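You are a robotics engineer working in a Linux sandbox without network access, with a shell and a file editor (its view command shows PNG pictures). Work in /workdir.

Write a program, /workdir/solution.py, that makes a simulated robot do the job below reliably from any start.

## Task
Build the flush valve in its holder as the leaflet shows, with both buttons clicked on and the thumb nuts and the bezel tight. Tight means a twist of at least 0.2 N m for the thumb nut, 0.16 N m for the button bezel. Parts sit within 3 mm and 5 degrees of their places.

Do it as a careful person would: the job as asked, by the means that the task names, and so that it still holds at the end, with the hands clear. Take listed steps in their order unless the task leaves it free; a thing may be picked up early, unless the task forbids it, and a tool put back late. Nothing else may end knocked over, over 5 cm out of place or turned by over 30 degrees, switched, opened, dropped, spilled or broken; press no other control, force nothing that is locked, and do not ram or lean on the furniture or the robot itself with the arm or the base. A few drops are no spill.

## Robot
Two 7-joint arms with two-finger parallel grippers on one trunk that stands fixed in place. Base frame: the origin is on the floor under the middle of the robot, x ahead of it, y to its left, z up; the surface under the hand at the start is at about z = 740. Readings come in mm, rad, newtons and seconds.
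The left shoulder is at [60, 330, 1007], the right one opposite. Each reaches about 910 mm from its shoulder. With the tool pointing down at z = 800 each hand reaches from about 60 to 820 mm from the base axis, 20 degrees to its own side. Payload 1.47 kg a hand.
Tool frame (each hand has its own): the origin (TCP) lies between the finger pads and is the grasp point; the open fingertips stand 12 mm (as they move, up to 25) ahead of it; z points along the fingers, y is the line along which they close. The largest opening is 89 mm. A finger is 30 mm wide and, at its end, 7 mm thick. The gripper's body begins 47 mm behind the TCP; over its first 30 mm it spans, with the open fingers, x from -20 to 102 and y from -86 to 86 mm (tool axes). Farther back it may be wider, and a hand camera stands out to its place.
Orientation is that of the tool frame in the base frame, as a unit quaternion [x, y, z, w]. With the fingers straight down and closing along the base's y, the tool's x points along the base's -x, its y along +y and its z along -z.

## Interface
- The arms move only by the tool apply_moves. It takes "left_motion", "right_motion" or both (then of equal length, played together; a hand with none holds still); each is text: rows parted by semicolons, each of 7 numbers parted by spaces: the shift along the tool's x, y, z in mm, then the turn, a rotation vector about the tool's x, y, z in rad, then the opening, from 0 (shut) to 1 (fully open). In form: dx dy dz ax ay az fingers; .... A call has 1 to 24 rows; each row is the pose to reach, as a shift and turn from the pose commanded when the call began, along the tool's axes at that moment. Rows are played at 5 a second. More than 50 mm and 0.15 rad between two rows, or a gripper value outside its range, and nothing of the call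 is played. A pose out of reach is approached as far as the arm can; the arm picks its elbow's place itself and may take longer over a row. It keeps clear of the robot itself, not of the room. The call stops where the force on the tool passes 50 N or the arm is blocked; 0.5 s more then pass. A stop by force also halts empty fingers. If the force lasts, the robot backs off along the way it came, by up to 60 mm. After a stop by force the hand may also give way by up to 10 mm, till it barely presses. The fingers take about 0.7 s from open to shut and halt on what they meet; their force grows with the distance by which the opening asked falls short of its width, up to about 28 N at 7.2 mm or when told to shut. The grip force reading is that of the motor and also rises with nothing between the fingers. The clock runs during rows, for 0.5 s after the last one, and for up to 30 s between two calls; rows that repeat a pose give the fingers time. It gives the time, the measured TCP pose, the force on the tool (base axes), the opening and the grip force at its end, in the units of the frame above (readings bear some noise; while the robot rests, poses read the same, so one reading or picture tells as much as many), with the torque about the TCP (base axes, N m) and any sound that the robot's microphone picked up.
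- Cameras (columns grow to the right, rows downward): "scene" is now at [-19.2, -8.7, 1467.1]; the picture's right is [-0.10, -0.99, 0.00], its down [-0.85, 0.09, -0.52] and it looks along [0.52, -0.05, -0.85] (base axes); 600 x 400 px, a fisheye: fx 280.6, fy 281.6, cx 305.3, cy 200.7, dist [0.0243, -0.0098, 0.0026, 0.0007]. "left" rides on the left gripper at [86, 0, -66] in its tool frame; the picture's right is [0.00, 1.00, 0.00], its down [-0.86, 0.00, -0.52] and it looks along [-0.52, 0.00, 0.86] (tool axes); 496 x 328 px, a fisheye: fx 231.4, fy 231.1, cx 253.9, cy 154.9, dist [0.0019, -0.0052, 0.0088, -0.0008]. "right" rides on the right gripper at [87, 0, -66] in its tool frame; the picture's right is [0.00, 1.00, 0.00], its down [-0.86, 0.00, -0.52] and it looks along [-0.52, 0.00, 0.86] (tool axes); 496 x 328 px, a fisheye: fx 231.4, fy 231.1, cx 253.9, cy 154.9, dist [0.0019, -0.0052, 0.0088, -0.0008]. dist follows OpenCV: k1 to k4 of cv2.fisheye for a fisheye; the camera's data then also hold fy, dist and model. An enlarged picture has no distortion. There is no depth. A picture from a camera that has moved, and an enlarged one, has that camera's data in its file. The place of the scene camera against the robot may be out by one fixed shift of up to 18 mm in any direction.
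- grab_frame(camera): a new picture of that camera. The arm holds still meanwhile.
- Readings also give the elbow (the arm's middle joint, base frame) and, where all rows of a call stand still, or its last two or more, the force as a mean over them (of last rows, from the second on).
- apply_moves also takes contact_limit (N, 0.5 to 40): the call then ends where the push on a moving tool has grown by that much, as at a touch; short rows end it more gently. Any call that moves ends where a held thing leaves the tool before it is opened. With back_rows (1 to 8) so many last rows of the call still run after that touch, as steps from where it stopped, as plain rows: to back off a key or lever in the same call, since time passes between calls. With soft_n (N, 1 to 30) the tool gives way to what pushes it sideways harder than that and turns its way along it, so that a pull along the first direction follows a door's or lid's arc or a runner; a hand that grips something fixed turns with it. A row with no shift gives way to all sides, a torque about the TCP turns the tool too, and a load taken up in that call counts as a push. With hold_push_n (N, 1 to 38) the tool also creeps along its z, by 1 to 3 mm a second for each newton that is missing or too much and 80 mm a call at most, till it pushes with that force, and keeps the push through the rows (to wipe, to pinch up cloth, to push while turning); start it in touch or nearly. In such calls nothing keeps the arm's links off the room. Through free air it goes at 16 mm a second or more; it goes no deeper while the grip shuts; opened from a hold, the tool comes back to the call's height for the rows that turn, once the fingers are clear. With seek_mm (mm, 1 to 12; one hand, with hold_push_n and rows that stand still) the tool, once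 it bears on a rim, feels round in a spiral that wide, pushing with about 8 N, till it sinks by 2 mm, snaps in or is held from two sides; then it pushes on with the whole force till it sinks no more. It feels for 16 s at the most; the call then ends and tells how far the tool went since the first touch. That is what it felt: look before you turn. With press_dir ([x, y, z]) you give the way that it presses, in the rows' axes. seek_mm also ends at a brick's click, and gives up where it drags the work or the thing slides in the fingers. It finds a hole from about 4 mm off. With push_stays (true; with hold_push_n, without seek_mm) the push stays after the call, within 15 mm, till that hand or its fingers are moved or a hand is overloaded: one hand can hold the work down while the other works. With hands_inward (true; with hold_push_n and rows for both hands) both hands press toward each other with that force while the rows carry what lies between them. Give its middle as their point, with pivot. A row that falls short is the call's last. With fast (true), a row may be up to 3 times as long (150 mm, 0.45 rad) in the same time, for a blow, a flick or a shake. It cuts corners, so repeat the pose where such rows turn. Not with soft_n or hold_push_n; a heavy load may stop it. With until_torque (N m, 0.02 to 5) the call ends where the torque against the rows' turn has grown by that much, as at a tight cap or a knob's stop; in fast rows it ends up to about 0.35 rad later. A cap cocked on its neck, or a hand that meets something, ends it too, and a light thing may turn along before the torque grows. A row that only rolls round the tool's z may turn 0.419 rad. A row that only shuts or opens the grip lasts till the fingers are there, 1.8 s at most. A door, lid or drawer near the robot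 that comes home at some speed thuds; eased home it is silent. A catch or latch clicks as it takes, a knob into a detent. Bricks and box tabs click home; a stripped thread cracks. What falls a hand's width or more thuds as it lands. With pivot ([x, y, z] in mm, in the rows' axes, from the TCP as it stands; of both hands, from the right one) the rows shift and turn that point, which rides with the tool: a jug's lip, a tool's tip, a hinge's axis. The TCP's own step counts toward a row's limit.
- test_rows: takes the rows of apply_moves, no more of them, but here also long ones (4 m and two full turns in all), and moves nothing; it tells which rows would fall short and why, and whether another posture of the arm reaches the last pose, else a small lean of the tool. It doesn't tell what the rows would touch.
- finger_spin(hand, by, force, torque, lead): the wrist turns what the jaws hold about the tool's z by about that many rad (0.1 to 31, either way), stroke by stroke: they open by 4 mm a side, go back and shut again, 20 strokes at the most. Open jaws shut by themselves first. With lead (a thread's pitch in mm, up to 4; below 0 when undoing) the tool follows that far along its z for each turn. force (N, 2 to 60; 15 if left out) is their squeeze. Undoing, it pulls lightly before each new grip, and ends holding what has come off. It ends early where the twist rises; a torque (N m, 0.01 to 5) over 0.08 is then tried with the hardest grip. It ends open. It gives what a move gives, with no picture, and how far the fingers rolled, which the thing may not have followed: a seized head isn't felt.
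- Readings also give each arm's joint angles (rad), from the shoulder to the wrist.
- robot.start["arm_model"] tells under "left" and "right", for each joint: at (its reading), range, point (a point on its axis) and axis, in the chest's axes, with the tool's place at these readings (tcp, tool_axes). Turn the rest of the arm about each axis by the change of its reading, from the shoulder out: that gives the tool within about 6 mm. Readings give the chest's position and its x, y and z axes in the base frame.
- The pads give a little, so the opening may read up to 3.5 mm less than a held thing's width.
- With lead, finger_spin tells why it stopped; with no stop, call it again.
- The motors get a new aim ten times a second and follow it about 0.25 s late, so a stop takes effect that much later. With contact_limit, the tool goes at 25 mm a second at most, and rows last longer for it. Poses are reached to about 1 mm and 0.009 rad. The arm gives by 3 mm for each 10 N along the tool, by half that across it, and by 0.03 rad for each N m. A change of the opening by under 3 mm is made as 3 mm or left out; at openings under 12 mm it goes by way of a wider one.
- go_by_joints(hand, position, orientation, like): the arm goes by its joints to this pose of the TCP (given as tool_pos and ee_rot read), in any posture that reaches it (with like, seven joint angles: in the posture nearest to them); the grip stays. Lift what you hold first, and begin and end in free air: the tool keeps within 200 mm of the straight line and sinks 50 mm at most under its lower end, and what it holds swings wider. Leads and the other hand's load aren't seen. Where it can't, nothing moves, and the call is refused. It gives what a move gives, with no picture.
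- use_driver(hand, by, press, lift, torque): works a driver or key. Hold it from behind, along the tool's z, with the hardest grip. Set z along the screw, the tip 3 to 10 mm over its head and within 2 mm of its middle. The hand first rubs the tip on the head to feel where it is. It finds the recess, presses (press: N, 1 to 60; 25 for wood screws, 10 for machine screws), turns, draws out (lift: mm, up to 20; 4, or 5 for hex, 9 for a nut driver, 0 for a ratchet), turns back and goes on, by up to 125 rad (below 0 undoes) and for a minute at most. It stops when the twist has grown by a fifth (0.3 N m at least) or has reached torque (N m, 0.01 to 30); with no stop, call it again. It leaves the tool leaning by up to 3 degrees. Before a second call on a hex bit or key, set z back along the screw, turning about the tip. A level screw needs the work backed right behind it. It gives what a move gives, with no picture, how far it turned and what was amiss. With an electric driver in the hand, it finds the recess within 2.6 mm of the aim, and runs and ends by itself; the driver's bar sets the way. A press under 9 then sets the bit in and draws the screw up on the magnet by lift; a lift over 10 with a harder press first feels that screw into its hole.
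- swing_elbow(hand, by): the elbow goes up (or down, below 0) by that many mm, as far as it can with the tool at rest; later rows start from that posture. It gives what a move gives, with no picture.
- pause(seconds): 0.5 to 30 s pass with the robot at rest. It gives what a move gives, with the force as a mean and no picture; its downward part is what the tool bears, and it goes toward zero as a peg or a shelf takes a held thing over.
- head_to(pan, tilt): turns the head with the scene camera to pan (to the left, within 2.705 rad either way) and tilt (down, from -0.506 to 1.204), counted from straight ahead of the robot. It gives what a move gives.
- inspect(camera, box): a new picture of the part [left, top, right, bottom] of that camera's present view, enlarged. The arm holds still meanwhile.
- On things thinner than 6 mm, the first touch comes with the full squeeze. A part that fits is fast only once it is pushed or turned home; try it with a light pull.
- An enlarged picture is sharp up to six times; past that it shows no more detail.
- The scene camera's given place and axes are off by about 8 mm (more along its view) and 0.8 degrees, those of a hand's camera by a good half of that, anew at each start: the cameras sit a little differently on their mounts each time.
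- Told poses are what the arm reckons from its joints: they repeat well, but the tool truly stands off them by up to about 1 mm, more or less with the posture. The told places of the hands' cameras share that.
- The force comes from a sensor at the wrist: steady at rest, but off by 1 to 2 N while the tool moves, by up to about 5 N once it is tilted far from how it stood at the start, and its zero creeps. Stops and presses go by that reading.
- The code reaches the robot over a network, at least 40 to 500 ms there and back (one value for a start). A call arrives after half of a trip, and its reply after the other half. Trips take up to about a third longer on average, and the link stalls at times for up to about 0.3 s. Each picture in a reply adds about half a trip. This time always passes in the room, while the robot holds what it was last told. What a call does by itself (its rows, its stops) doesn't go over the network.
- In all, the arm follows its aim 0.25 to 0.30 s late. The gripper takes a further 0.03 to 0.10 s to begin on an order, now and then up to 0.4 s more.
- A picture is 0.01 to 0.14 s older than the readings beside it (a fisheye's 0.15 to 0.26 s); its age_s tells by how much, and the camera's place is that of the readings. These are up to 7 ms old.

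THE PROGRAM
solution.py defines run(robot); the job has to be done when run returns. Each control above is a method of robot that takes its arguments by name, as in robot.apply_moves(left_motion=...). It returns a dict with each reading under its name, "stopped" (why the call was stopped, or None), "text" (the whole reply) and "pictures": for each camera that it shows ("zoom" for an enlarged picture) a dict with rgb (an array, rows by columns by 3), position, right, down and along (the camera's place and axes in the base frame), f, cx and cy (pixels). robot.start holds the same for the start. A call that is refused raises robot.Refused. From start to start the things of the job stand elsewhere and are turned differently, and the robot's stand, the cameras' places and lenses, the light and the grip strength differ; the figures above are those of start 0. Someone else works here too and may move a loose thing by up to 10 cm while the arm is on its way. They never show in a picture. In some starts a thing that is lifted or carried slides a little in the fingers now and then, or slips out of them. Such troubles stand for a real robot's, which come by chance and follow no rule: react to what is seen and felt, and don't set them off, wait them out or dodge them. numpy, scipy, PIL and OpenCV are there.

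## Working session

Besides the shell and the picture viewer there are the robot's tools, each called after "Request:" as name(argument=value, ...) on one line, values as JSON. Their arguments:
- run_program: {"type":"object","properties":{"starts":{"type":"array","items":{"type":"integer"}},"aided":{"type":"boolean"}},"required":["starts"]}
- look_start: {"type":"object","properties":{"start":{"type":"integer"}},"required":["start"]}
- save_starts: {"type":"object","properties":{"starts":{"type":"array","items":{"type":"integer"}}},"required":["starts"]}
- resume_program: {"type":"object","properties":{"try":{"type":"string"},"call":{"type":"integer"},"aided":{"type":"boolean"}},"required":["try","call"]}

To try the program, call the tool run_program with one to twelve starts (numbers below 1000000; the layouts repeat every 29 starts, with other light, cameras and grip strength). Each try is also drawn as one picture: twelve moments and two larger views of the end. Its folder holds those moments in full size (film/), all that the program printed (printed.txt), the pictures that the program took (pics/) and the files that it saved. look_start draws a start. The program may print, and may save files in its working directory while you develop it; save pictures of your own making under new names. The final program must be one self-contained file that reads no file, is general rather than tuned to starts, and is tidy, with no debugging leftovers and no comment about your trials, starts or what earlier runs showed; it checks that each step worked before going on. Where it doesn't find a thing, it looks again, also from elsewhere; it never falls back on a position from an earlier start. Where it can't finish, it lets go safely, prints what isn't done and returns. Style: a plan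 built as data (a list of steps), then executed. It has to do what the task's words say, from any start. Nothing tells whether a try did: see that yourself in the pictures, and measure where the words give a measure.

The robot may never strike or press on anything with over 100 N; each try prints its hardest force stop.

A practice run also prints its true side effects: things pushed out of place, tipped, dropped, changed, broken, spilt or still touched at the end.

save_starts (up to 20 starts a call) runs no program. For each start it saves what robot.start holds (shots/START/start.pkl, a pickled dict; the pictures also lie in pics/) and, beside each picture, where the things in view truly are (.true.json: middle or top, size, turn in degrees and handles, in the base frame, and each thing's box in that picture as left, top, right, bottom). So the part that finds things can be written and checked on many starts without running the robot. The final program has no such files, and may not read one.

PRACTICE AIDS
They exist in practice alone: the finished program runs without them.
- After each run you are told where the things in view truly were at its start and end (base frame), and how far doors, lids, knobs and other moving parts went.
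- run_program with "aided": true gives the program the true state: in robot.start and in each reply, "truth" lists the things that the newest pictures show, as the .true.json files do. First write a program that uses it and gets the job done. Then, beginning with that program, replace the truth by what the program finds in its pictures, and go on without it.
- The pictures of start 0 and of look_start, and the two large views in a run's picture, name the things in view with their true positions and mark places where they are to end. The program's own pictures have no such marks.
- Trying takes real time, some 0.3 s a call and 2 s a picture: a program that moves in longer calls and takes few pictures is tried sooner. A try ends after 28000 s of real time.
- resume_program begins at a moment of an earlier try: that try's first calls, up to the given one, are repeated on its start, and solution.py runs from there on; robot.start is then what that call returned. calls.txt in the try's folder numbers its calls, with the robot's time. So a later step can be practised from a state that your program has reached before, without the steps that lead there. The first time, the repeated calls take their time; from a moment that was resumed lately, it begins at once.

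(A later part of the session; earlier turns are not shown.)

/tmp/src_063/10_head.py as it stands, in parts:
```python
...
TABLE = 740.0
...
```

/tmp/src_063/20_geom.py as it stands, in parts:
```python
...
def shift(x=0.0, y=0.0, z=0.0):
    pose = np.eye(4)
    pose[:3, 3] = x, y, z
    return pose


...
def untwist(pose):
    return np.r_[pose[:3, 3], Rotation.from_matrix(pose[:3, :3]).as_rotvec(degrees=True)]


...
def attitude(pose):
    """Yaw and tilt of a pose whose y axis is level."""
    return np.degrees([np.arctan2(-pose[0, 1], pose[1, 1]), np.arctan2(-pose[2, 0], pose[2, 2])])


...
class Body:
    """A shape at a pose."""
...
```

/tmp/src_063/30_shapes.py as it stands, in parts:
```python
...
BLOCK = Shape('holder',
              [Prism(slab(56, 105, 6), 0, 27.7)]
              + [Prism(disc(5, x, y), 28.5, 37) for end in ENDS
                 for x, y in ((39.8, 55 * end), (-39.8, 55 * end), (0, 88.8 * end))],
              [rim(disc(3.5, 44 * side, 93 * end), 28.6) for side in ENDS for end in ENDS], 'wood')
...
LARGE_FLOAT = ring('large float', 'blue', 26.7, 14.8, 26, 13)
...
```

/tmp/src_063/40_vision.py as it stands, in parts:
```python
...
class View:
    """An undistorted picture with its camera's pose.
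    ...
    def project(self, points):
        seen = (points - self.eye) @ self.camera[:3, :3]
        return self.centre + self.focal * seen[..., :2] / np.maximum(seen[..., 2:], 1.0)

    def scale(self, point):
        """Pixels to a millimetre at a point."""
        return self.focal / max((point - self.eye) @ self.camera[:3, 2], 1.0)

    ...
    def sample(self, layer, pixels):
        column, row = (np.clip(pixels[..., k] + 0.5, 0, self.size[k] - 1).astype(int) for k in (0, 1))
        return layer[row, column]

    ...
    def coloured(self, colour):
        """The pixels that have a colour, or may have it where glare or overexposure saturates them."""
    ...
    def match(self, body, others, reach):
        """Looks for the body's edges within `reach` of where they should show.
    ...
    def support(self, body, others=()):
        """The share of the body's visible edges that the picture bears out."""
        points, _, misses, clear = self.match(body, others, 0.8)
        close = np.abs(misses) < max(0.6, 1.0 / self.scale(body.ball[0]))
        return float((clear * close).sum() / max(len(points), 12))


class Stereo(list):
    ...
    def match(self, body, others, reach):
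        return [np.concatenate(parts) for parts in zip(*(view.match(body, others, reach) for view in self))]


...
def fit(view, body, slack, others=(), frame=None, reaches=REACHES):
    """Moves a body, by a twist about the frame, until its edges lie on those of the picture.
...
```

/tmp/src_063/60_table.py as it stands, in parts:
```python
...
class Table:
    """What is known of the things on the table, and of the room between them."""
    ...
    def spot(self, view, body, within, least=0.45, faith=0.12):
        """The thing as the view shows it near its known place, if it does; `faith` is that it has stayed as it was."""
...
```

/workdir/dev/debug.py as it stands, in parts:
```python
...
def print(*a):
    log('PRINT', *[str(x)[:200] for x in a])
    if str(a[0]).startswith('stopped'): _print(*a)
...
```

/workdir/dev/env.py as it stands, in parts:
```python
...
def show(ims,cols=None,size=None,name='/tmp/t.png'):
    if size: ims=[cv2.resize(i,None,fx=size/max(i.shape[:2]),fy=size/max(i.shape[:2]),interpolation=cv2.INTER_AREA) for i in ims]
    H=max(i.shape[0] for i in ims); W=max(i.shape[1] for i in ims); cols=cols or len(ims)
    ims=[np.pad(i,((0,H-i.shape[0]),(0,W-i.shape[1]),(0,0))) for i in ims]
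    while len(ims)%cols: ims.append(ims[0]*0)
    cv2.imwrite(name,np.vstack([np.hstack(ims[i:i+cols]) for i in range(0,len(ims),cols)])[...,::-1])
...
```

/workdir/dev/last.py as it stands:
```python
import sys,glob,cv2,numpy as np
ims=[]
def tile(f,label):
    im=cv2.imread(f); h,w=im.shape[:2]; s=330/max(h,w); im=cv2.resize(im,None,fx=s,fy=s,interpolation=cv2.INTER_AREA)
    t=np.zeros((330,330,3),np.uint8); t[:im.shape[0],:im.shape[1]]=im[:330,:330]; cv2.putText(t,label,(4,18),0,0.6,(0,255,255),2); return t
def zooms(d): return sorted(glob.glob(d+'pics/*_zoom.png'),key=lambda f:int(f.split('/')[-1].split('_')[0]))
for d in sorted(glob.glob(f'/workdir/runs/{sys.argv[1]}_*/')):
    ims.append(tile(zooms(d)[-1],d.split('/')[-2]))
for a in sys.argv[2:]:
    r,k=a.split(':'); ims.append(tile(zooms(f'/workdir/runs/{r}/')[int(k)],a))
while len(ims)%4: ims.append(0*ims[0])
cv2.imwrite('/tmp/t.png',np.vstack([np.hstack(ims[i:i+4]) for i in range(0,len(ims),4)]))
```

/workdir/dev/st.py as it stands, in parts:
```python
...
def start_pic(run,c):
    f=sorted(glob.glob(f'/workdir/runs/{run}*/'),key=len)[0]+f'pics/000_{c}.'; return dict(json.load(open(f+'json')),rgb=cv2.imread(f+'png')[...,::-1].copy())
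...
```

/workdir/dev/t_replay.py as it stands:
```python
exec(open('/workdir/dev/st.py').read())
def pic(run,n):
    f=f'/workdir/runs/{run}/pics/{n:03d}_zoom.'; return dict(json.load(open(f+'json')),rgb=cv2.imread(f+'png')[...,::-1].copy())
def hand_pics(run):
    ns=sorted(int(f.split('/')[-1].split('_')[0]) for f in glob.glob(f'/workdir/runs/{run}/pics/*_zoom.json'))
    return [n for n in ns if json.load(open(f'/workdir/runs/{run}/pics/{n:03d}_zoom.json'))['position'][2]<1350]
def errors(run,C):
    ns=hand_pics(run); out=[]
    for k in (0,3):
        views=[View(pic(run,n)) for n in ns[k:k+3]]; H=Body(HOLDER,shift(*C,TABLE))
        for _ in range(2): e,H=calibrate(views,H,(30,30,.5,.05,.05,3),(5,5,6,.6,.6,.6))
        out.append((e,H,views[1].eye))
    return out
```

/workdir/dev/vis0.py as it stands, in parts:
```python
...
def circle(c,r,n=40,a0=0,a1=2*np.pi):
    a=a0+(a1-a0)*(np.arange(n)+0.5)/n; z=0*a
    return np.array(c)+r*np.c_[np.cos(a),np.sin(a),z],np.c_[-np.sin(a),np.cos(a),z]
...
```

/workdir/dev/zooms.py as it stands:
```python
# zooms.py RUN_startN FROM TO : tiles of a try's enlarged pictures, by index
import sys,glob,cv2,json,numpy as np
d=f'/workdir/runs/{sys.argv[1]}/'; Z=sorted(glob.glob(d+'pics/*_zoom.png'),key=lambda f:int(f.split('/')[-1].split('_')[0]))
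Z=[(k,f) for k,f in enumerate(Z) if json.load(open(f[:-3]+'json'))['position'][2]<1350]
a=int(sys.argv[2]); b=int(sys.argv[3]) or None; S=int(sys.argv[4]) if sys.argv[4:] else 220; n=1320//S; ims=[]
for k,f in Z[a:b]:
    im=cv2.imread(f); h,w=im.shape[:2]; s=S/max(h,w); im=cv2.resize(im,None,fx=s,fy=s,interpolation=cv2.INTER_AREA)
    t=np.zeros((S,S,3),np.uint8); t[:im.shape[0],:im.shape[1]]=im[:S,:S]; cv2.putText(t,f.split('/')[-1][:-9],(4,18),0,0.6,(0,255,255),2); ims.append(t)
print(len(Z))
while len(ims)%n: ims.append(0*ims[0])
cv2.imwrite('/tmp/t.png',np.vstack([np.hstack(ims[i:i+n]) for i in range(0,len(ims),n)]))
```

Request:
run_program(starts=[6004,6007,6010,6013,6016,6019,6022,6025,6028,6031])

```text
start 6004: the program ran to its end; ended at 1695 s after 775 calls; force stops 0; side effects: none; picture: runs/063_start6004/film.png
truly, at the start (base frame, mm): valve seal middle [526.0, 300.0, 748.0], turned -134.0 degrees; overflow tube middle [783.0, 192.0, 789.0], turned 77.0 degrees; large float middle [670.0, 257.0, 753.0], turned 144.0 degrees; float collar middle [751.0, 389.0, 747.0], turned 13.0 degrees; small float middle [586.0, 411.0, 751.0], turned 132.0 degrees; float collar middle [479.0, 396.0, 747.0], turned -159.0 degrees; column spacer middle [447.0, -70.0, 790.0], turned -84.0 degrees; push rod middle [565.0, -166.0, 763.0], turned -90.0 degrees; column spacer middle [700.0, 73.0, 790.0], turned 35.0 degrees; push rod middle [565.0, -214.0, 763.0], turned -90.0 degrees; valve bridge middle [461.0, 165.0, 755.0], turned 32.0 degrees; thumb nut middle [496.0, -140.0, 747.0], turned -173.0 degrees; thumb nut middle [683.0, -293.0, 747.0], turned -156.0 degrees; small flush button middle [703.0, -116.0, 749.0], turned 86.0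 degrees; large flush button middle [556.0, -313.0, 752.0], turned 172.0 degrees; button bezel middle [525.0, -55.0, 756.0], turned 163.0 degrees
truly, at the end (base frame, mm): valve seal middle [594.0, 99.0, 790.0], turned -159.0 degrees; overflow tube middle [595.0, 99.0, 835.0], turned 62.0 degrees; large float middle [594.0, 100.0, 805.0], turned 129.0 degrees; float collar middle [595.0, 99.0, 862.0], turned -15.0 degrees; small float middle [595.0, 99.0, 844.0], turned 104.0 degrees; float collar middle [595.0, 100.0, 825.0], turned 172.0 degrees; column spacer middle [595.0, 27.0, 826.0], turned -82.0 degrees; push rod middle [595.0, 112.0, 907.0], turned -60.0 degrees; column spacer middle [594.0, 162.0, 826.0], turned 49.0 degrees; push rod middle [595.0, 88.0, 907.0], turned -90.0 degrees; valve bridge middle [595.0, 95.0, 891.0], turned -90.0 degrees; thumb nut middle [594.0, 161.0, 892.0], turned -170.0 degrees; thumb nut middle [596.0, 27.0, 892.0], turned -134.0 degrees; small flush button middle [595.0, 112.0, 919.0], turned -90.0 degrees; large flush button middle [595.0, 90.0, 919.0], turned -89.0 degrees; button bezel middle [595.0, 100.0, 912.0], turned -167.0 degrees
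done: find the holder and the parts
done: make room about the holder
done: push the seal onto its seat
done: put the overflow tube on the seal
done: put the large float on the tube
done: put the first collar on the tube
done: put the small float on the tube
done: put the second collar on the tube
done: put a spacer on its column
done: put a spacer on its column
done: put the bridge on the columns
done: put a thumb nut on its column
done: tighten the thumb nut
done: put a thumb nut on its column
done: tighten the thumb nut
done: put a push rod into the bridge
done: put a push rod into the bridge
done: put the large button on its rod
done: click the button on
done: put the small button on its rod
done: click the button on
done: put the bezel over the buttons
done: tighten the bezel
done: let go and take the hands clear

start 6007: the program ran to its end; ended at 1657 s after 782 calls; force stops 0; side effects: none; picture: runs/063_start6007/film.png
truly, at the start (base frame, mm): valve seal middle [582.0, 289.0, 748.0], turned -54.0 degrees; overflow tube middle [479.0, 427.0, 789.0], turned -122.0 degrees; large float middle [677.0, 400.0, 753.0], turned -38.0 degrees; float collar middle [439.0, 288.0, 747.0], turned -69.0 degrees; small float middle [530.0, 181.0, 751.0], turned 74.0 degrees; float collar middle [665.0, 281.0, 747.0], turned 6.0 degrees; column spacer middle [455.0, -289.0, 790.0], turned -123.0 degrees; push rod middle [565.0, -216.0, 763.0], turned -90.0 degrees; column spacer middle [718.0, -53.0, 790.0], turned 148.0 degrees; push rod middle [565.0, -264.0, 763.0], turned -90.0 degrees; valve bridge middle [482.0, 35.0, 755.0], turned 72.0 degrees; thumb nut middle [518.0, -84.0, 747.0], turned -163.0 degrees; thumb nut middle [644.0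, 167.0, 747.0], turned -87.0 degrees; small flush button middle [524.0, -411.0, 749.0], turned -146.0 degrees; large flush button middle [590.0, -84.0, 752.0], turned -107.0 degrees; button bezel middle [710.0, -139.0, 756.0], turned -60.0 degrees
truly, at the end (base frame, mm): valve seal middle [594.0, 50.0, 790.0], turned -81.0 degrees; overflow tube middle [595.0, 50.0, 835.0], turned -167.0 degrees; large float middle [594.0, 50.0, 805.0], turned -69.0 degrees; float collar middle [594.0, 50.0, 862.0], turned -77.0 degrees; small float middle [595.0, 50.0, 844.0], turned 48.0 degrees; float collar middle [595.0, 50.0, 825.0], turned -18.0 degrees; column spacer middle [596.0, -23.0, 826.0], turned -87.0 degrees; push rod middle [594.0, 61.0, 907.0], turned -62.0 degrees; column spacer middle [594.0, 111.0, 826.0], turned 163.0 degrees; push rod middle [594.0, 37.0, 907.0], turned -19.0 degrees; valve bridge middle [594.0, 44.0, 891.0], turned -89.0 degrees; thumb nut middle [596.0, -23.0, 892.0], turned 170.0 degrees; thumb nut middle [594.0, 111.0, 892.0], turned -58.0 degrees; small flush button middle [594.0, 62.0, 919.0], turned -88.0 degrees; large flush button middle [594.0, 40.0, 919.0], turned -89.0 degrees; button bezel middle [594.0, 49.0, 912.0], turned -44.0 degrees
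done: find the holder and the parts
done: make room about the holder
done: push the seal onto its seat
done: put the overflow tube on the seal
done: put the large float on the tube
done: put the first collar on the tube
done: put the small float on the tube
done: put the second collar on the tube
done: put a spacer on its column
done: put a spacer on its column
done: put the bridge on the columns
done: put a thumb nut on its column
done: tighten the thumb nut
done: put a thumb nut on its column
done: tighten the thumb nut
done: put a push rod into the bridge
done: put a push rod into the bridge
done: put the large button on its rod
done: click the button on
done: put the small button on its rod
done: click the button on
done: put the bezel over the buttons
done: tighten the bezel
done: let go and take the hands clear

start 6010: the program ran to its end; ended at 1479 s after 805 calls; force stops 0; side effects: none; picture: runs/063_start6010/film.png
truly, at the start (base frame, mm): valve seal middle [641.0, 200.0, 748.0], turned -147.0 degrees; overflow tube middle [625.0, -96.0, 789.0], turned 103.0 degrees; large float middle [763.0, 381.0, 753.0], turned -24.0 degrees; float collar middle [611.0, 388.0, 747.0], turned -178.0 degrees; small float middle [483.0, 249.0, 751.0], turned 134.0 degrees; float collar middle [764.0, 117.0, 747.0], turned -173.0 degrees; column spacer middle [535.0, -185.0, 790.0], turned -156.0 degrees; push rod middle [615.0, -216.0, 763.0], turned -90.0 degrees; column spacer middle [559.0, -359.0, 790.0], turned -81.0 degrees; push rod middle [615.0, -264.0, 763.0], turned -90.0 degrees; valve bridge middle [521.0, 113.0, 755.0], turned 121.0 degrees; thumb nut middle [730.0, -106.0, 747.0], turned 17.0 degrees; thumb nut middle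 [826.0, -289.0, 747.0], turned -118.0 degrees; small flush button middle [458.0, -226.0, 749.0], turned 55.0 degrees; large flush button middle [506.0, -122.0, 752.0], turned 33.0 degrees; button bezel middle [693.0, -173.0, 756.0], turned -2.0 degrees
truly, at the end (base frame, mm): valve seal middle [644.0, 50.0, 790.0], turned -159.0 degrees; overflow tube middle [646.0, 50.0, 835.0], turned 114.0 degrees; large float middle [645.0, 50.0, 805.0], turned -25.0 degrees; float collar middle [646.0, 50.0, 863.0], turned 165.0 degrees; small float middle [645.0, 50.0, 844.0], turned 120.0 degrees; float collar middle [645.0, 50.0, 826.0], turned 169.0 degrees; column spacer middle [644.0, 112.0, 826.0], turned -126.0 degrees; column spacer middle [645.0, -22.0, 826.0], turned -48.0 degrees; push rod middle [645.0, 38.0, 907.0], turned -31.0 degrees; valve bridge middle [645.0, 45.0, 891.0], turned -89.0 degrees; thumb nut middle [644.0, 111.0, 892.0], turned 36.0 degrees; thumb nut middle [646.0, -23.0, 892.0], turned -99.0 degrees; small flush button middle [645.0, 62.0, 919.0], turned -89.0 degrees; large flush button middle [646.0, 41.0, 919.0], turned -90.0 degrees; button bezel middle [645.0, 50.0, 912.0], turned 17.0 degrees
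done: find the holder and the parts
done: make room about the holder
done: push the seal onto its seat
done: put the overflow tube on the seal
done: put the large float on the tube
done: put the first collar on the tube
done: put the small float on the tube
done: put the second collar on the tube
done: put a spacer on its column
done: put a spacer on its column
done: put the bridge on the columns
done: put a thumb nut on its column
done: tighten the thumb nut
done: put a thumb nut on its column
done: tighten the thumb nut
done: put a push rod into the bridge
done: put a push rod into the bridge
done: put the large button on its rod
done: click the button on
put the small button on its rod: the small flush button has slipped out of the fingers
done: put the small button on its rod
done: click the button on
done: put the bezel over the buttons
done: tighten the bezel
done: let go and take the hands clear

start 6013: the program ran to its end; ended at 1494 s after 775 calls; force stops 0; side effects: none; picture: runs/063_start6013/film.png
truly, at the start (base frame, mm): valve seal middle [687.0, 81.0, 748.0], turned -70.0 degrees; overflow tube middle [551.0, 89.0, 789.0], turned 42.0 degrees; large float middle [519.0, 359.0, 753.0], turned 141.0 degrees; float collar middle [588.0, 265.0, 747.0], turned 65.0 degrees; small float middle [635.0, 188.0, 751.0], turned -117.0 degrees; float collar middle [787.0, -90.0, 747.0], turned 32.0 degrees; column spacer middle [489.0, -173.0, 790.0], turned -8.0 degrees; push rod middle [565.0, -316.0, 763.0], turned -90.0 degrees; column spacer middle [526.0, -90.0, 790.0], turned 106.0 degrees; push rod middle [565.0, -364.0, 763.0], turned -90.0 degrees; valve bridge middle [686.0, -247.0, 755.0], turned 71.0 degrees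; thumb nut middle [414.0, -13.0, 747.0], turned -31.0 degrees; thumb nut middle [499.0, -250.0, 747.0], turned -153.0 degrees; small flush button middle [533.0, -425.0, 749.0], turned 15.0 degrees; large flush button middle [665.0, -419.0, 752.0], turned -100.0 degrees; button bezel middle [573.0, -513.0, 756.0], turned 55.0 degrees
truly, at the end (base frame, mm): valve seal middle [594.0, -49.0, 790.0], turned -83.0 degrees; overflow tube middle [595.0, -49.0, 835.0], turned 28.0 degrees; large float middle [594.0, -49.0, 805.0], turned 99.0 degrees; float collar middle [594.0, -50.0, 862.0], turned 32.0 degrees; small float middle [594.0, -50.0, 844.0], turned -131.0 degrees; float collar middle [595.0, -50.0, 825.0], turned 64.0 degrees; column spacer middle [595.0, -122.0, 826.0], turned -4.0 degrees; push rod middle [595.0, -38.0, 907.0], turned -62.0 degrees; column spacer middle [594.0, 12.0, 826.0], turned 120.0 degrees; push rod middle [595.0, -62.0, 907.0], turned -13.0 degrees; valve bridge middle [595.0, -55.0, 891.0], turned -90.0 degrees; thumb nut middle [594.0, 12.0, 892.0], turned -43.0 degrees; thumb nut middle [596.0, -122.0, 892.0], turned -149.0 degrees; small flush button middle [595.0, -38.0, 919.0], turned -88.0 degrees; large flush button middle [595.0, -59.0, 919.0], turned -90.0 degrees; button bezel middle [595.0, -50.0, 912.0], turned 101.0 degrees
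done: find the holder and the parts
done: make room about the holder
done: push the seal onto its seat
done: put the overflow tube on the seal
done: put the large float on the tube
done: put the first collar on the tube
done: put the small float on the tube
done: put the second collar on the tube
done: put a spacer on its column
done: put a spacer on its column
done: put the bridge on the columns
done: put a thumb nut on its column
done: tighten the thumb nut
done: put a thumb nut on its column
done: tighten the thumb nut
done: put a push rod into the bridge
done: put a push rod into the bridge
done: put the large button on its rod
done: click the button on
done: put the small button on its rod
done: click the button on
done: put the bezel over the buttons
done: tighten the bezel
done: let go and take the hands clear

start 6016: the program ran to its end; ended at 1670 s after 786 calls; force stops 0; side effects: none; picture: runs/063_start6016/film.png
truly, at the start (base frame, mm): valve seal middle [508.0, 57.0, 748.0], turned -106.0 degrees; overflow tube middle [578.0, 333.0, 789.0], turned 82.0 degrees; large float middle [516.0, 144.0, 753.0], turned 170.0 degrees; float collar middle [708.0, -8.0, 747.0], turned 60.0 degrees; small float middle [600.0, 94.0, 751.0], turned 131.0 degrees; float collar middle [611.0, 241.0, 747.0], turned 16.0 degrees; column spacer middle [689.0, -117.0, 790.0], turned 76.0 degrees; push rod middle [565.0, -316.0, 763.0], turned -90.0 degrees; column spacer middle [793.0, -255.0, 790.0], turned 17.0 degrees; push rod middle [565.0, -364.0, 763.0], turned -90.0 degrees; valve bridge middle [427.0, 10.0, 755.0], turned -92.0 degrees; thumb nut middle [559.0, -242.0, 747.0], turned 150.0 degrees; thumb nut middle [598.0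, -431.0, 747.0], turned 54.0 degrees; small flush button middle [720.0, -213.0, 749.0], turned 114.0 degrees; large flush button middle [592.0, -186.0, 752.0], turned 92.0 degrees; button bezel middle [507.0, -411.0, 756.0], turned 110.0 degrees
truly, at the end (base frame, mm): valve seal middle [594.0, -50.0, 790.0], turned -109.0 degrees; overflow tube middle [594.0, -51.0, 835.0], turned 53.0 degrees; large float middle [594.0, -50.0, 805.0], turned 158.0 degrees; float collar middle [594.0, -50.0, 825.0], turned 77.0 degrees; small float middle [594.0, -50.0, 844.0], turned 104.0 degrees; float collar middle [594.0, -50.0, 862.0], turned -12.0 degrees; column spacer middle [594.0, 11.0, 826.0], turned 92.0 degrees; push rod middle [595.0, -39.0, 907.0], turned -60.0 degrees; column spacer middle [595.0, -123.0, 826.0], turned 31.0 degrees; push rod middle [595.0, -63.0, 907.0], turned -12.0 degrees; valve bridge middle [595.0, -56.0, 891.0], turned -89.0 degrees; thumb nut middle [594.0, 11.0, 892.0], turned 168.0 degrees; thumb nut middle [596.0, -123.0, 892.0], turned 77.0 degrees; small flush button middle [595.0, -38.0, 919.0], turned -90.0 degrees; large flush button middle [595.0, -60.0, 919.0], turned -90.0 degrees; button bezel middle [595.0, -51.0, 912.0], turned 157.0 degrees
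done: find the holder and the parts
done: make room about the holder
done: push the seal onto its seat
done: put the overflow tube on the seal
done: put the large float on the tube
done: put the first collar on the tube
done: put the small float on the tube
done: put the second collar on the tube
done: put a spacer on its column
done: put a spacer on its column
done: put the bridge on the columns
done: put a thumb nut on its column
done: tighten the thumb nut
done: put a thumb nut on its column
done: tighten the thumb nut
done: put a push rod into the bridge
done: put a push rod into the bridge
put the large button on its rod: apply_moves was refused: row 1 steps farther than a row can; nothing moved
done: put the large button on its rod
done: click the button on
done: put the small button on its rod
done: click the button on
done: put the bezel over the buttons
done: tighten the bezel
done: let go and take the hands clear

start 6019: the program ran to its end; ended at 1465 s after 779 calls; force stops 1, the hardest at 50 N; side effects: none; picture: runs/063_start6019/film.png
truly, at the start (base frame, mm): valve seal middle [435.0, 488.0, 748.0], turned 29.0 degrees; overflow tube middle [550.0, 478.0, 789.0], turned 57.0 degrees; large float middle [518.0, 371.0, 753.0], turned -29.0 degrees; float collar middle [656.0, 299.0, 747.0], turned -102.0 degrees; small float middle [557.0, 271.0, 751.0], turned -105.0 degrees; float collar middle [670.0, 90.0, 747.0], turned -1.0 degrees; column spacer middle [595.0, -271.0, 790.0], turned -97.0 degrees; push rod middle [565.0, -166.0, 763.0], turned -90.0 degrees; column spacer middle [674.0, -68.0, 790.0], turned -96.0 degrees; push rod middle [565.0, -214.0, 763.0], turned -90.0 degrees; valve bridge middle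 [470.0, -67.0, 755.0], turned 166.0 degrees; thumb nut middle [745.0, -106.0, 747.0], turned -103.0 degrees; thumb nut middle [610.0, -52.0, 747.0], turned 35.0 degrees; small flush button middle [431.0, -151.0, 749.0], turned 173.0 degrees; large flush button middle [481.0, -265.0, 752.0], turned -92.0 degrees; button bezel middle [809.0, 1.0, 756.0], turned -24.0 degrees
truly, at the end (base frame, mm): valve seal middle [594.0, 100.0, 790.0], turned -24.0 degrees; overflow tube middle [594.0, 101.0, 835.0], turned 18.0 degrees; large float middle [594.0, 100.0, 805.0], turned -54.0 degrees; float collar middle [594.0, 100.0, 862.0], turned -118.0 degrees; small float middle [594.0, 100.0, 844.0], turned -119.0 degrees; float collar middle [594.0, 101.0, 825.0], turned -39.0 degrees; column spacer middle [596.0, 28.0, 826.0], turned -68.0 degrees; push rod middle [595.0, 112.0, 907.0], turned -74.0 degrees; column spacer middle [594.0, 162.0, 826.0], turned -82.0 degrees; push rod middle [595.0, 88.0, 907.0], turned -91.0 degrees; valve bridge middle [595.0, 95.0, 891.0], turned -89.0 degrees; thumb nut middle [596.0, 28.0, 892.0], turned -99.0 degrees; thumb nut middle [594.0, 161.0, 892.0], turned 24.0 degrees; small flush button middle [594.0, 112.0, 919.0], turned -89.0 degrees; large flush button middle [595.0, 91.0, 919.0], turned -90.0 degrees; button bezel middle [595.0, 100.0, 912.0], turned -8.0 degrees
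done: find the holder and the parts
done: make room about the holder
done: push the seal onto its seat
done: put the overflow tube on the seal
done: put the large float on the tube
done: put the first collar on the tube
done: put the small float on the tube
done: put the second collar on the tube
done: put a spacer on its column
done: put a spacer on its column
done: put the bridge on the columns
done: put a thumb nut on its column
done: tighten the thumb nut
done: put a thumb nut on its column
done: tighten the thumb nut
done: put a push rod into the bridge
done: put a push rod into the bridge
done: put the large button on its rod
done: click the button on
done: put the small button on its rod
done: click the button on
done: put the bezel over the buttons
done: tighten the bezel
done: let go and take the hands clear

start 6022: the program ran to its end; ended at 1550 s after 743 calls; force stops 0; side effects: none; picture: runs/063_start6022/film.png
truly, at the start (base frame, mm): valve seal middle [445.0, 302.0, 748.0], turned -101.0 degrees; overflow tube middle [730.0, -126.0, 789.0], turned -81.0 degrees; large float middle [533.0, 320.0, 753.0], turned -163.0 degrees; float collar middle [621.0, 108.0, 747.0], turned 124.0 degrees; small float middle [666.0, 188.0, 751.0], turned 123.0 degrees; float collar middle [721.0, 62.0, 747.0], turned 167.0 degrees; column spacer middle [493.0, -163.0, 790.0], turned 56.0 degrees; push rod middle [565.0, -316.0, 763.0], turned -90.0 degrees; column spacer middle [432.0, -143.0, 790.0], turned 163.0 degrees; push rod middle [565.0, -364.0, 763.0], turned -90.0 degrees; valve bridge middle [497.0, 110.0, 755.0], turned 89.0 degrees; thumb nut middle [682.0, 3.0, 747.0], turned 129.0 degrees; thumb nut middle [665.0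, -137.0, 747.0], turned 128.0 degrees; small flush button middle [551.0, -195.0, 749.0], turned 179.0 degrees; large flush button middle [442.0, -452.0, 752.0], turned -17.0 degrees; button bezel middle [677.0, -390.0, 756.0], turned -83.0 degrees
truly, at the end (base frame, mm): valve seal middle [595.0, -50.0, 790.0], turned -127.0 degrees; overflow tube middle [594.0, -50.0, 835.0], turned -56.0 degrees; large float middle [594.0, -50.0, 805.0], turned 177.0 degrees; float collar middle [594.0, -51.0, 825.0], turned 116.0 degrees; small float middle [594.0, -50.0, 844.0], turned 114.0 degrees; float collar middle [594.0, -51.0, 862.0], turned 157.0 degrees; column spacer middle [595.0, -122.0, 826.0], turned 60.0 degrees; push rod middle [594.0, -38.0, 907.0], turned -59.0 degrees; column spacer middle [594.0, 12.0, 826.0], turned -179.0 degrees; push rod middle [594.0, -62.0, 907.0], turned -16.0 degrees; valve bridge middle [594.0, -55.0, 891.0], turned -89.0 degrees; thumb nut middle [594.0, 12.0, 892.0], turned 57.0 degrees; thumb nut middle [596.0, -122.0, 892.0], turned 130.0 degrees; small flush button middle [594.0, -38.0, 919.0], turned -89.0 degrees; large flush button middle [594.0, -60.0, 919.0], turned -89.0 degrees; button bezel middle [594.0, -50.0, 912.0], turned -51.0 degrees
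done: find the holder and the parts
done: make room about the holder
done: push the seal onto its seat
done: put the overflow tube on the seal
done: put the large float on the tube
done: put the first collar on the tube
done: put the small float on the tube
done: put the second collar on the tube
done: put a spacer on its column
done: put a spacer on its column
done: put the bridge on the columns
done: put a thumb nut on its column
done: tighten the thumb nut
done: put a thumb nut on its column
done: tighten the thumb nut
done: put a push rod into the bridge
done: put a push rod into the bridge
done: put the large button on its rod
done: click the button on
done: put the small button on its rod
done: click the button on
done: put the bezel over the buttons
done: tighten the bezel
done: let go and take the hands clear

start 6025: the program ran to its end; ended at 1800 s after 800 calls; force stops 0; side effects: none; picture: runs/063_start6025/film.png
truly, at the start (base frame, mm): valve seal middle [495.0, 168.0, 748.0], turned -28.0 degrees; overflow tube middle [683.0, 203.0, 789.0], turned 5.0 degrees; large float middle [519.0, 283.0, 753.0], turned 48.0 degrees; float collar middle [706.0, 104.0, 747.0], turned 6.0 degrees; small float middle [808.0, 61.0, 751.0], turned -52.0 degrees; float collar middle [646.0, 339.0, 747.0], turned -119.0 degrees; column spacer middle [672.0, -203.0, 790.0], turned 97.0 degrees; push rod middle [615.0, -316.0, 763.0], turned -90.0 degrees; column spacer middle [724.0, -65.0, 790.0], turned -126.0 degrees; push rod middle [615.0, -364.0, 763.0], turned -90.0 degrees; valve bridge middle [527.0, -107.0, 755.0], turned 101.0 degrees; thumb nut middle [562.0, -274.0, 747.0], turned -161.0 degrees; thumb nut middle [568.0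, 11.0, 747.0], turned -90.0 degrees; small flush button middle [497.0, 89.0, 749.0], turned 144.0 degrees; large flush button middle [927.0, -300.0, 752.0], turned -48.0 degrees; button bezel middle [520.0, -388.0, 756.0], turned 15.0 degrees
truly, at the end (base frame, mm): valve seal middle [644.0, -51.0, 790.0], turned -40.0 degrees; overflow tube middle [644.0, -51.0, 835.0], turned -25.0 degrees; large float middle [644.0, -52.0, 805.0], turned 18.0 degrees; float collar middle [644.0, -51.0, 825.0], turned -11.0 degrees; small float middle [645.0, -51.0, 844.0], turned -50.0 degrees; float collar middle [645.0, -51.0, 862.0], turned -144.0 degrees; column spacer middle [645.0, -123.0, 826.0], turned 117.0 degrees; push rod middle [644.0, -39.0, 907.0], turned -60.0 degrees; column spacer middle [643.0, 11.0, 826.0], turned -92.0 degrees; push rod middle [645.0, -64.0, 907.0], turned -13.0 degrees; valve bridge middle [644.0, -57.0, 891.0], turned -89.0 degrees; thumb nut middle [646.0, -123.0, 892.0], turned -163.0 degrees; thumb nut middle [644.0, 11.0, 892.0], turned -102.0 degrees; small flush button middle [644.0, -39.0, 919.0], turned -89.0 degrees; large flush button middle [644.0, -61.0, 919.0], turned -89.0 degrees; button bezel middle [644.0, -52.0, 912.0], turned 47.0 degrees
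done: find the holder and the parts
done: make room about the holder
done: push the seal onto its seat
done: put the overflow tube on the seal
done: put the large float on the tube
done: put the first collar on the tube
done: put the small float on the tube
done: put the second collar on the tube
done: put a spacer on its column
done: put a spacer on its column
done: put the bridge on the columns
done: put a thumb nut on its column
done: tighten the thumb nut
done: put a thumb nut on its column
done: tighten the thumb nut
done: put a push rod into the bridge
done: put a push rod into the bridge
done: put the large button on its rod
done: click the button on
done: put the small button on its rod
done: click the button on
done: put the bezel over the buttons
done: tighten the bezel
done: let go and take the hands clear

start 6028: the program ran to its end; ended at 1798 s after 892 calls; force stops 0; side effects: none; picture: runs/063_start6028/film.png
truly, at the start (base frame, mm): valve seal middle [521.0, 394.0, 748.0], turned -139.0 degrees; overflow tube middle [552.0, 290.0, 789.0], turned 147.0 degrees; large float middle [755.0, 290.0, 753.0], turned -123.0 degrees; float collar middle [759.0, 459.0, 747.0], turned -137.0 degrees; small float middle [814.0, 7.0, 751.0], turned 130.0 degrees; float collar middle [667.0, 253.0, 747.0], turned -27.0 degrees; column spacer middle [815.0, -190.0, 790.0], turned -72.0 degrees; push rod middle [615.0, -166.0, 763.0], turned -90.0 degrees; column spacer middle [515.0, -102.0, 790.0], turned -35.0 degrees; push rod middle [615.0, -214.0, 763.0], turned -90.0 degrees; valve bridge middle [499.0, 125.0, 755.0], turned -123.0 degrees; thumb nut middle [660.0, -314.0, 747.0], turned -131.0 degrees; thumb nut middle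 [620.0, -34.0, 747.0], turned 159.0 degrees; small flush button middle [684.0, -34.0, 749.0], turned -64.0 degrees; large flush button middle [577.0, -89.0, 752.0], turned 104.0 degrees; button bezel middle [752.0, -326.0, 756.0], turned -14.0 degrees
truly, at the end (base frame, mm): valve seal middle [645.0, 100.0, 790.0], turned -168.0 degrees; overflow tube middle [645.0, 99.0, 835.0], turned 131.0 degrees; large float middle [645.0, 99.0, 805.0], turned -138.0 degrees; small float middle [645.0, 99.0, 844.0], turned 163.0 degrees; float collar middle [645.0, 99.0, 825.0], turned -42.0 degrees; column spacer middle [646.0, 27.0, 826.0], turned -55.0 degrees; column spacer middle [644.0, 162.0, 826.0], turned -5.0 degrees; push rod middle [645.0, 87.0, 907.0], turned -45.0 degrees; valve bridge middle [644.0, 94.0, 891.0], turned -89.0 degrees; thumb nut middle [646.0, 27.0, 892.0], turned -113.0 degrees; thumb nut middle [644.0, 161.0, 892.0], turned 119.0 degrees; small flush button middle [644.0, 112.0, 919.0], turned -89.0 degrees; large flush button middle [644.0, 90.0, 919.0], turned -90.0 degrees; button bezel middle [644.0, 99.0, 912.0], turned 18.0 degrees
done: find the holder and the parts
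done: make room about the holder
done: push the seal onto its seat
done: put the overflow tube on the seal
put the large float on the tube: the large float does not lie as it seemed to
put the large float on the tube: the large float does not lie as it seemed to
put the large float on the tube: the large float does not lie as it seemed to
done: put the large float on the tube
done: put the first collar on the tube
done: put the small float on the tube
done: put the second collar on the tube
done: put a spacer on its column
done: put a spacer on its column
done: put the bridge on the columns
done: put a thumb nut on its column
done: tighten the thumb nut
done: put a thumb nut on its column
done: tighten the thumb nut
done: put a push rod into the bridge
done: put a push rod into the bridge
done: put the large button on its rod
done: click the button on
done: put the small button on its rod
done: click the button on
done: put the bezel over the buttons
done: tighten the bezel
done: let go and take the hands clear

start 6031: the program ran to its end; ended at 1677 s after 791 calls; force stops 0; side effects: none; picture: runs/063_start6031/film.png
truly, at the start (base frame, mm): valve seal middle [479.0, 197.0, 748.0], turned 50.0 degrees; overflow tube middle [647.0, 346.0, 789.0], turned -126.0 degrees; large float middle [439.0, 424.0, 753.0], turned -158.0 degrees; float collar middle [444.0, 296.0, 747.0], turned 49.0 degrees; small float middle [746.0, 212.0, 751.0], turned 25.0 degrees; float collar middle [520.0, 366.0, 747.0], turned -71.0 degrees; column spacer middle [673.0, 142.0, 790.0], turned -67.0 degrees; push rod middle [565.0, -166.0, 763.0], turned -90.0 degrees; column spacer middle [714.0, -50.0, 790.0], turned -158.0 degrees; push rod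 middle [565.0, -214.0, 763.0], turned -90.0 degrees; valve bridge middle [460.0, 26.0, 755.0], turned -80.0 degrees; thumb nut middle [668.0, -210.0, 747.0], turned 21.0 degrees; thumb nut middle [530.0, -354.0, 747.0], turned 82.0 degrees; small flush button middle [686.0, -286.0, 749.0], turned 35.0 degrees; large flush button middle [733.0, -116.0, 752.0], turned -75.0 degrees; button bezel middle [434.0, -200.0, 756.0], turned 77.0 degrees
truly, at the end (base frame, mm): valve seal middle [595.0, 99.0, 790.0], turned 33.0 degrees; overflow tube middle [595.0, 99.0, 835.0], turned -155.0 degrees; large float middle [595.0, 99.0, 805.0], turned 159.0 degrees; float collar middle [596.0, 99.0, 825.0], turned 36.0 degrees; small float middle [595.0, 99.0, 844.0], turned 12.0 degrees; float collar middle [595.0, 99.0, 862.0], turned -99.0 degrees; column spacer middle [594.0, 162.0, 826.0], turned -70.0 degrees; push rod middle [594.0, 111.0, 907.0], turned -60.0 degrees; column spacer middle [596.0, 28.0, 826.0], turned -166.0 degrees; push rod middle [595.0, 88.0, 907.0], turned -88.0 degrees; valve bridge middle [595.0, 95.0, 891.0], turned -90.0 degrees; thumb nut middle [594.0, 162.0, 892.0], turned 39.0 degrees; thumb nut middle [596.0, 28.0, 892.0], turned 98.0 degrees; small flush button middle [595.0, 112.0, 919.0], turned -88.0 degrees; large flush button middle [595.0, 90.0, 919.0], turned -89.0 degrees; button bezel middle [595.0, 100.0, 912.0], turned 107.0 degrees
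done: find the holder and the parts
done: make room about the holder
done: push the seal onto its seat
done: put the overflow tube on the seal
done: put the large float on the tube
done: put the first collar on the tube
done: put the small float on the tube
done: put the second collar on the tube
done: put a spacer on its column
done: put a spacer on its column
done: put the bridge on the columns
done: put a thumb nut on its column
done: tighten the thumb nut
done: put a thumb nut on its column
done: tighten the thumb nut
done: put a push rod into the bridge
done: put a push rod into the bridge
done: put the large button on its rod
done: click the button on
done: put the small button on its rod
done: click the button on
done: put the bezel over the buttons
done: tighten the bezel
done: let go and take the hands clear
```

```bash
cd /workdir; python dev/last.py 063; cp /tmp/t.png /tmp/last.png; python dev/zooms.py 063_start6028 22 46 220; cp /tmp/t.png /tmp/fl.png; python dev/zooms.py 063_start6028 -14 -8 220; cp /tmp/t.png /tmp/a.png; python dev/zooms.py 063_start6010 -14 -8 220; ls runs/063_start6028/film | tr '\n' ' '; python - <<'E'
import cv2,numpy as np
cv2.imwrite('/tmp/rods.png',np.vstack([cv2.imread('/tmp/a.png'),cv2.imread('/tmp/t.png')]))
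E
grep -n -i "stop\|force" runs/063_start6019/calls.txt | head -5
```

```text
146
146
132
00_0s.png 01_51s.png 02_101s.png 03_166s.png 04_261s.png 05_404s.png 06_553s.png 07_763s.png 08_974s.png 09_1299s.png 10_1517s.png 11_1798s.png 
```

View /tmp/last.png

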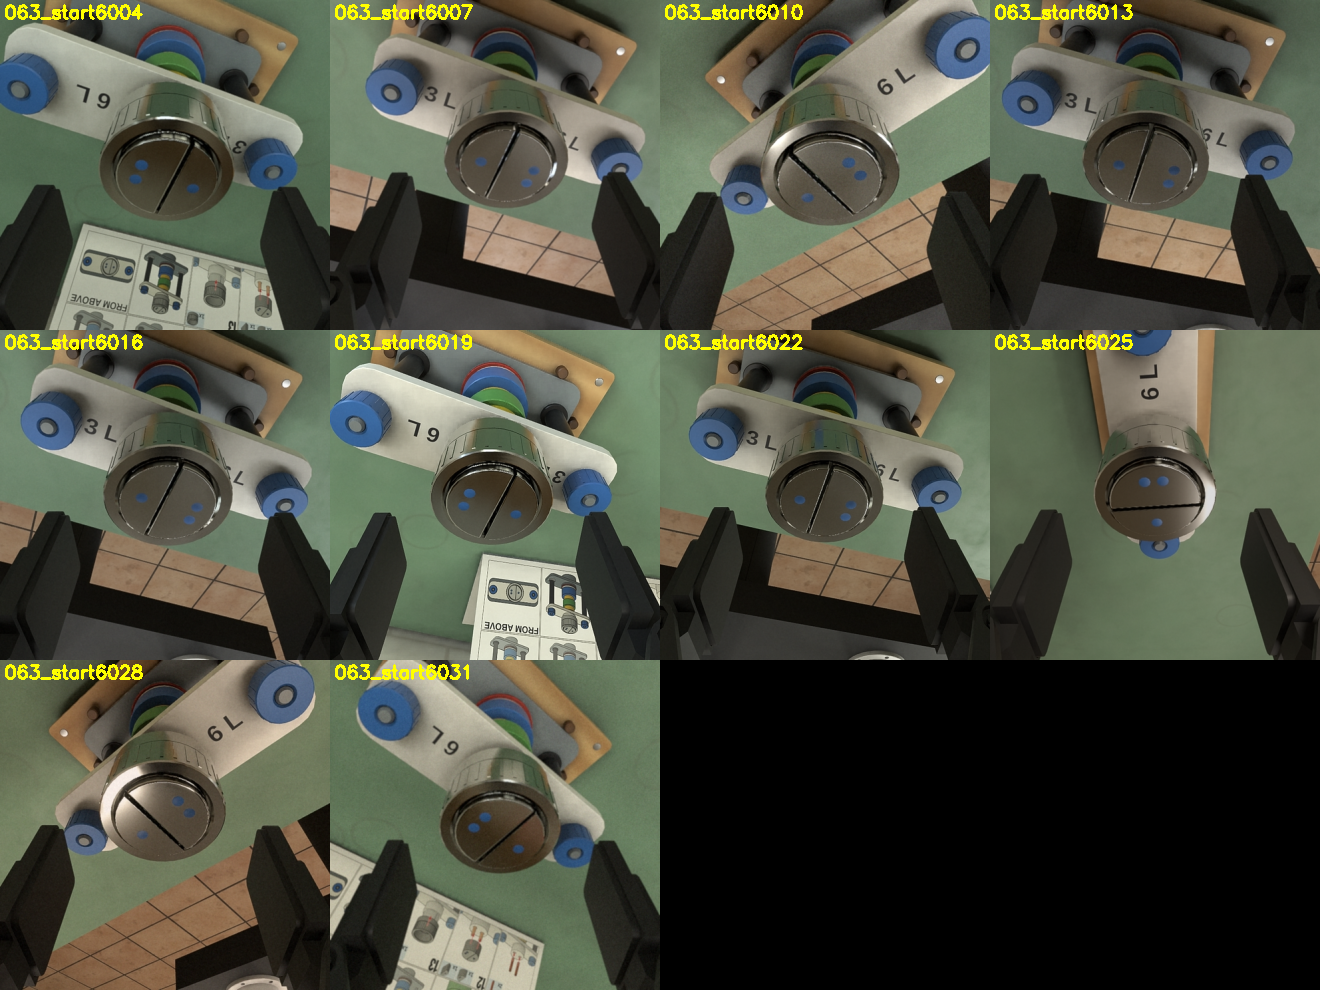

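View /tmp/rods.png

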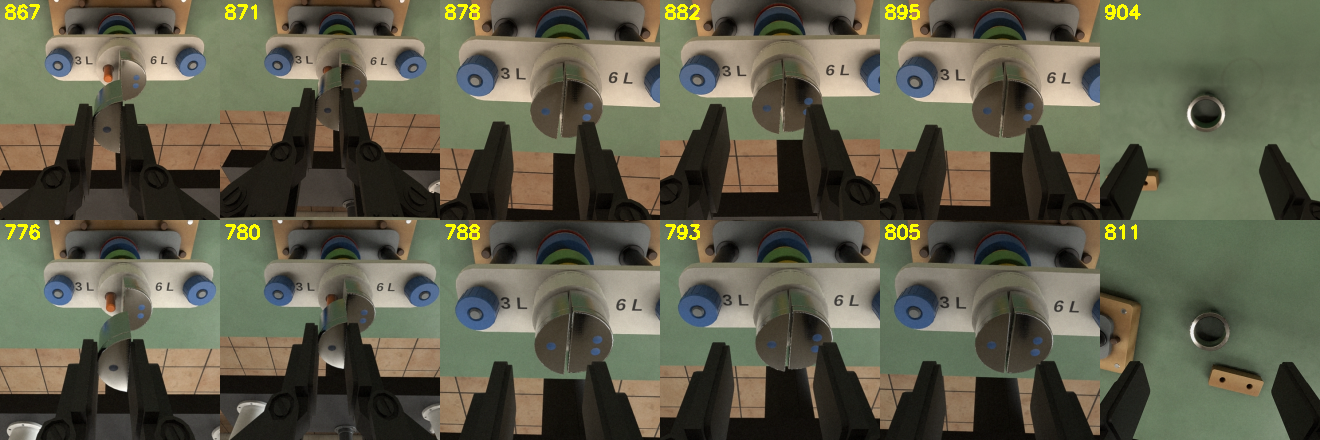

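View /tmp/fl.png

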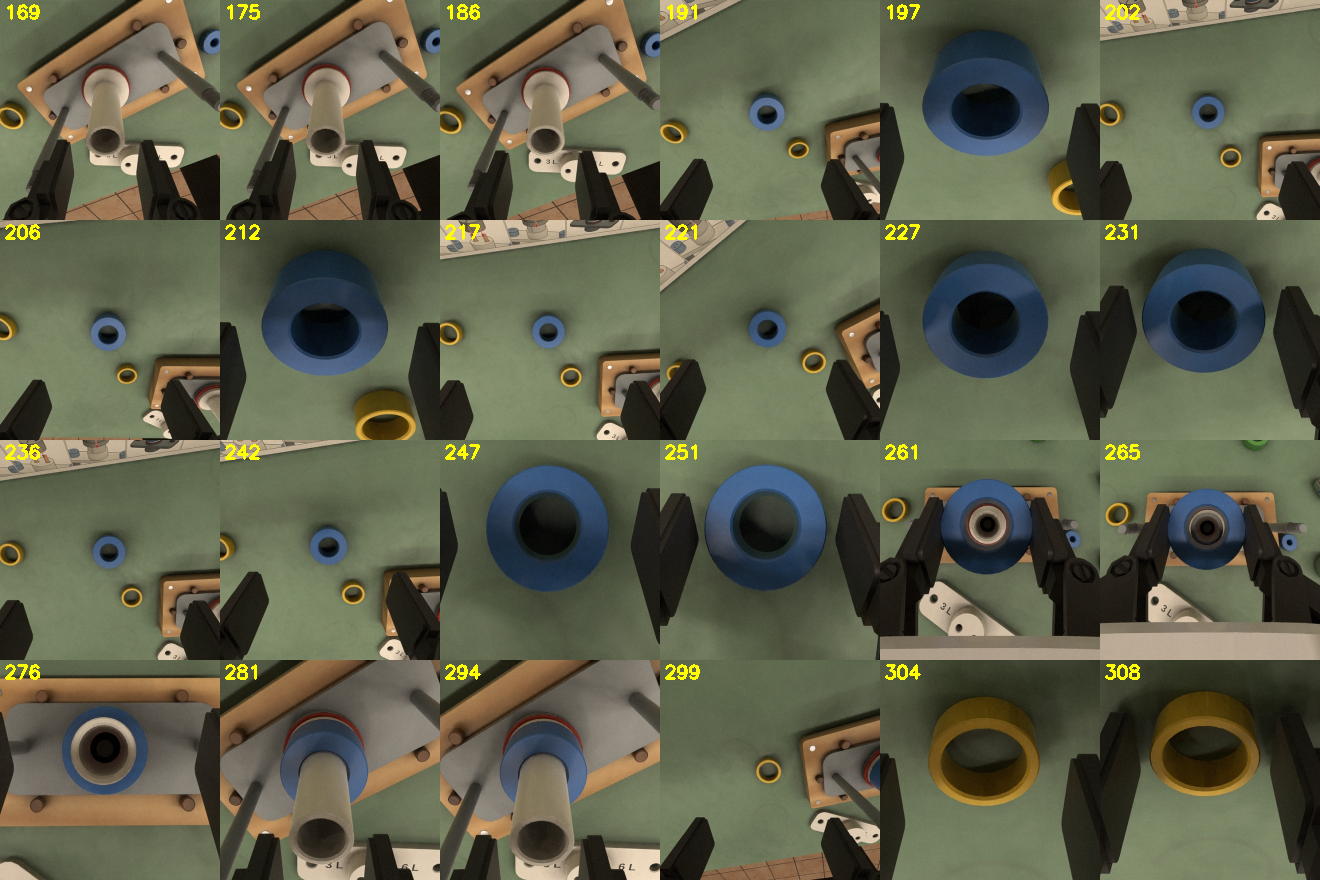

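```bash
cd /workdir; cat > /tmp/m.py <<'E'
exec(open('/workdir/dev/t_replay.py').read())
run='063_start6028'; W=start_pic(run,'left'); E=errors(run,(645,95)); print([untwist(e) for e,_,_ in E])
tb=Table({}); tb.block=Body(BLOCK,shift(645,95,TABLE)); ims=[]
e=E[1][0]
b=tb.spot(View(pic(run,191),e,(),W),Body(LARGE_FLOAT,shift(755,290,TABLE)),14); print(b.origin,b.rating)
for n in (191,197,212,227,231,247,251):
    v=View(pic(run,n),e,(),W); f=fit(v,b,(3,3,0,0,0,0)); p,_,m,c=v.match(f,(),0.8); s=tb.spot(v,b,7,0.35,0.15)
    print(n,v.size,'f %.0f scale %.1f grain %.2f'%(v.focal,v.scale(b.middle),v.grain),f.origin,'sup %.2f close %.2f clear %.2f'%(v.support(f),(abs(m)<0.6).mean(),c.mean()),'blue %.2f'%v.sample(v.coloured('blue'),v.project(f.spots)).mean(),s and (s.origin,np.round(attitude(s.pose)),round(s.rating,2)))
    im=v.rgb.copy()
    for q,k in zip(v.project(p),c): cv2.circle(im,tuple(np.int32(q)),2,(int(255*(1-k)),int(255*k),0),-1)
    ims.append(im)
show([ims[1],ims[2],ims[4]]+[pic(run,n)['rgb'] for n in hand_pics(run) if 385<n<440][::3][:3],cols=3,size=400)
E
python /tmp/m.py
```

```text
[array([ 2.77, -0.8 , -3.43, -0.12,  0.56, -0.17]), array([ 1.48,  5.1 ,  3.89, -0.47,  0.19,  0.08])]
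[755.4 291.3 740. ] 0.7740631699562073
191 [496 496] f 307 scale 1.4 grain 1.28 [755.42 291.3  740.  ] sup 0.76 close 0.68 clear 0.99 blue 1.00 (array([755.42, 291.3 , 740.  ]), array([-0.,  0.]), 0.77)
197 [496 496] f 636 scale 4.7 grain 1.20 [755.48 289.64 740.  ] sup 0.24 close 0.91 clear 0.31 blue 1.00 None
212 [496 496] f 636 scale 4.7 grain 1.21 [756.44 291.05 740.  ] sup 0.32 close 0.88 clear 0.41 blue 1.00 None
227 [496 496] f 667 scale 4.7 grain 1.17 [755.78 291.11 740.  ] sup 0.58 close 0.89 clear 0.66 blue 1.00 (array([755.88, 291.07, 740.  ]), array([-0.,  0.]), 0.59)
231 [496 496] f 535 scale 4.5 grain 1.21 [756.97 290.74 740.  ] sup 0.35 close 0.91 clear 0.41 blue 1.00 (array([756.99, 290.71, 740.  ]), array([-0., -0.]), 0.36)
247 [496 496] f 680 scale 4.6 grain 1.17 [755.76 290.38 740.  ] sup 0.71 close 0.92 clear 0.75 blue 1.00 (array([755.73, 290.38, 740.  ]), array([-0., -0.]), 0.72)
251 [496 496] f 538 scale 4.4 grain 1.21 [755.89 290.45 740.  ] sup 0.43 close 0.62 clear 0.77 blue 1.00 (array([755.94, 290.46, 740.  ]), array([-0.,  0.]), 0.49)
```

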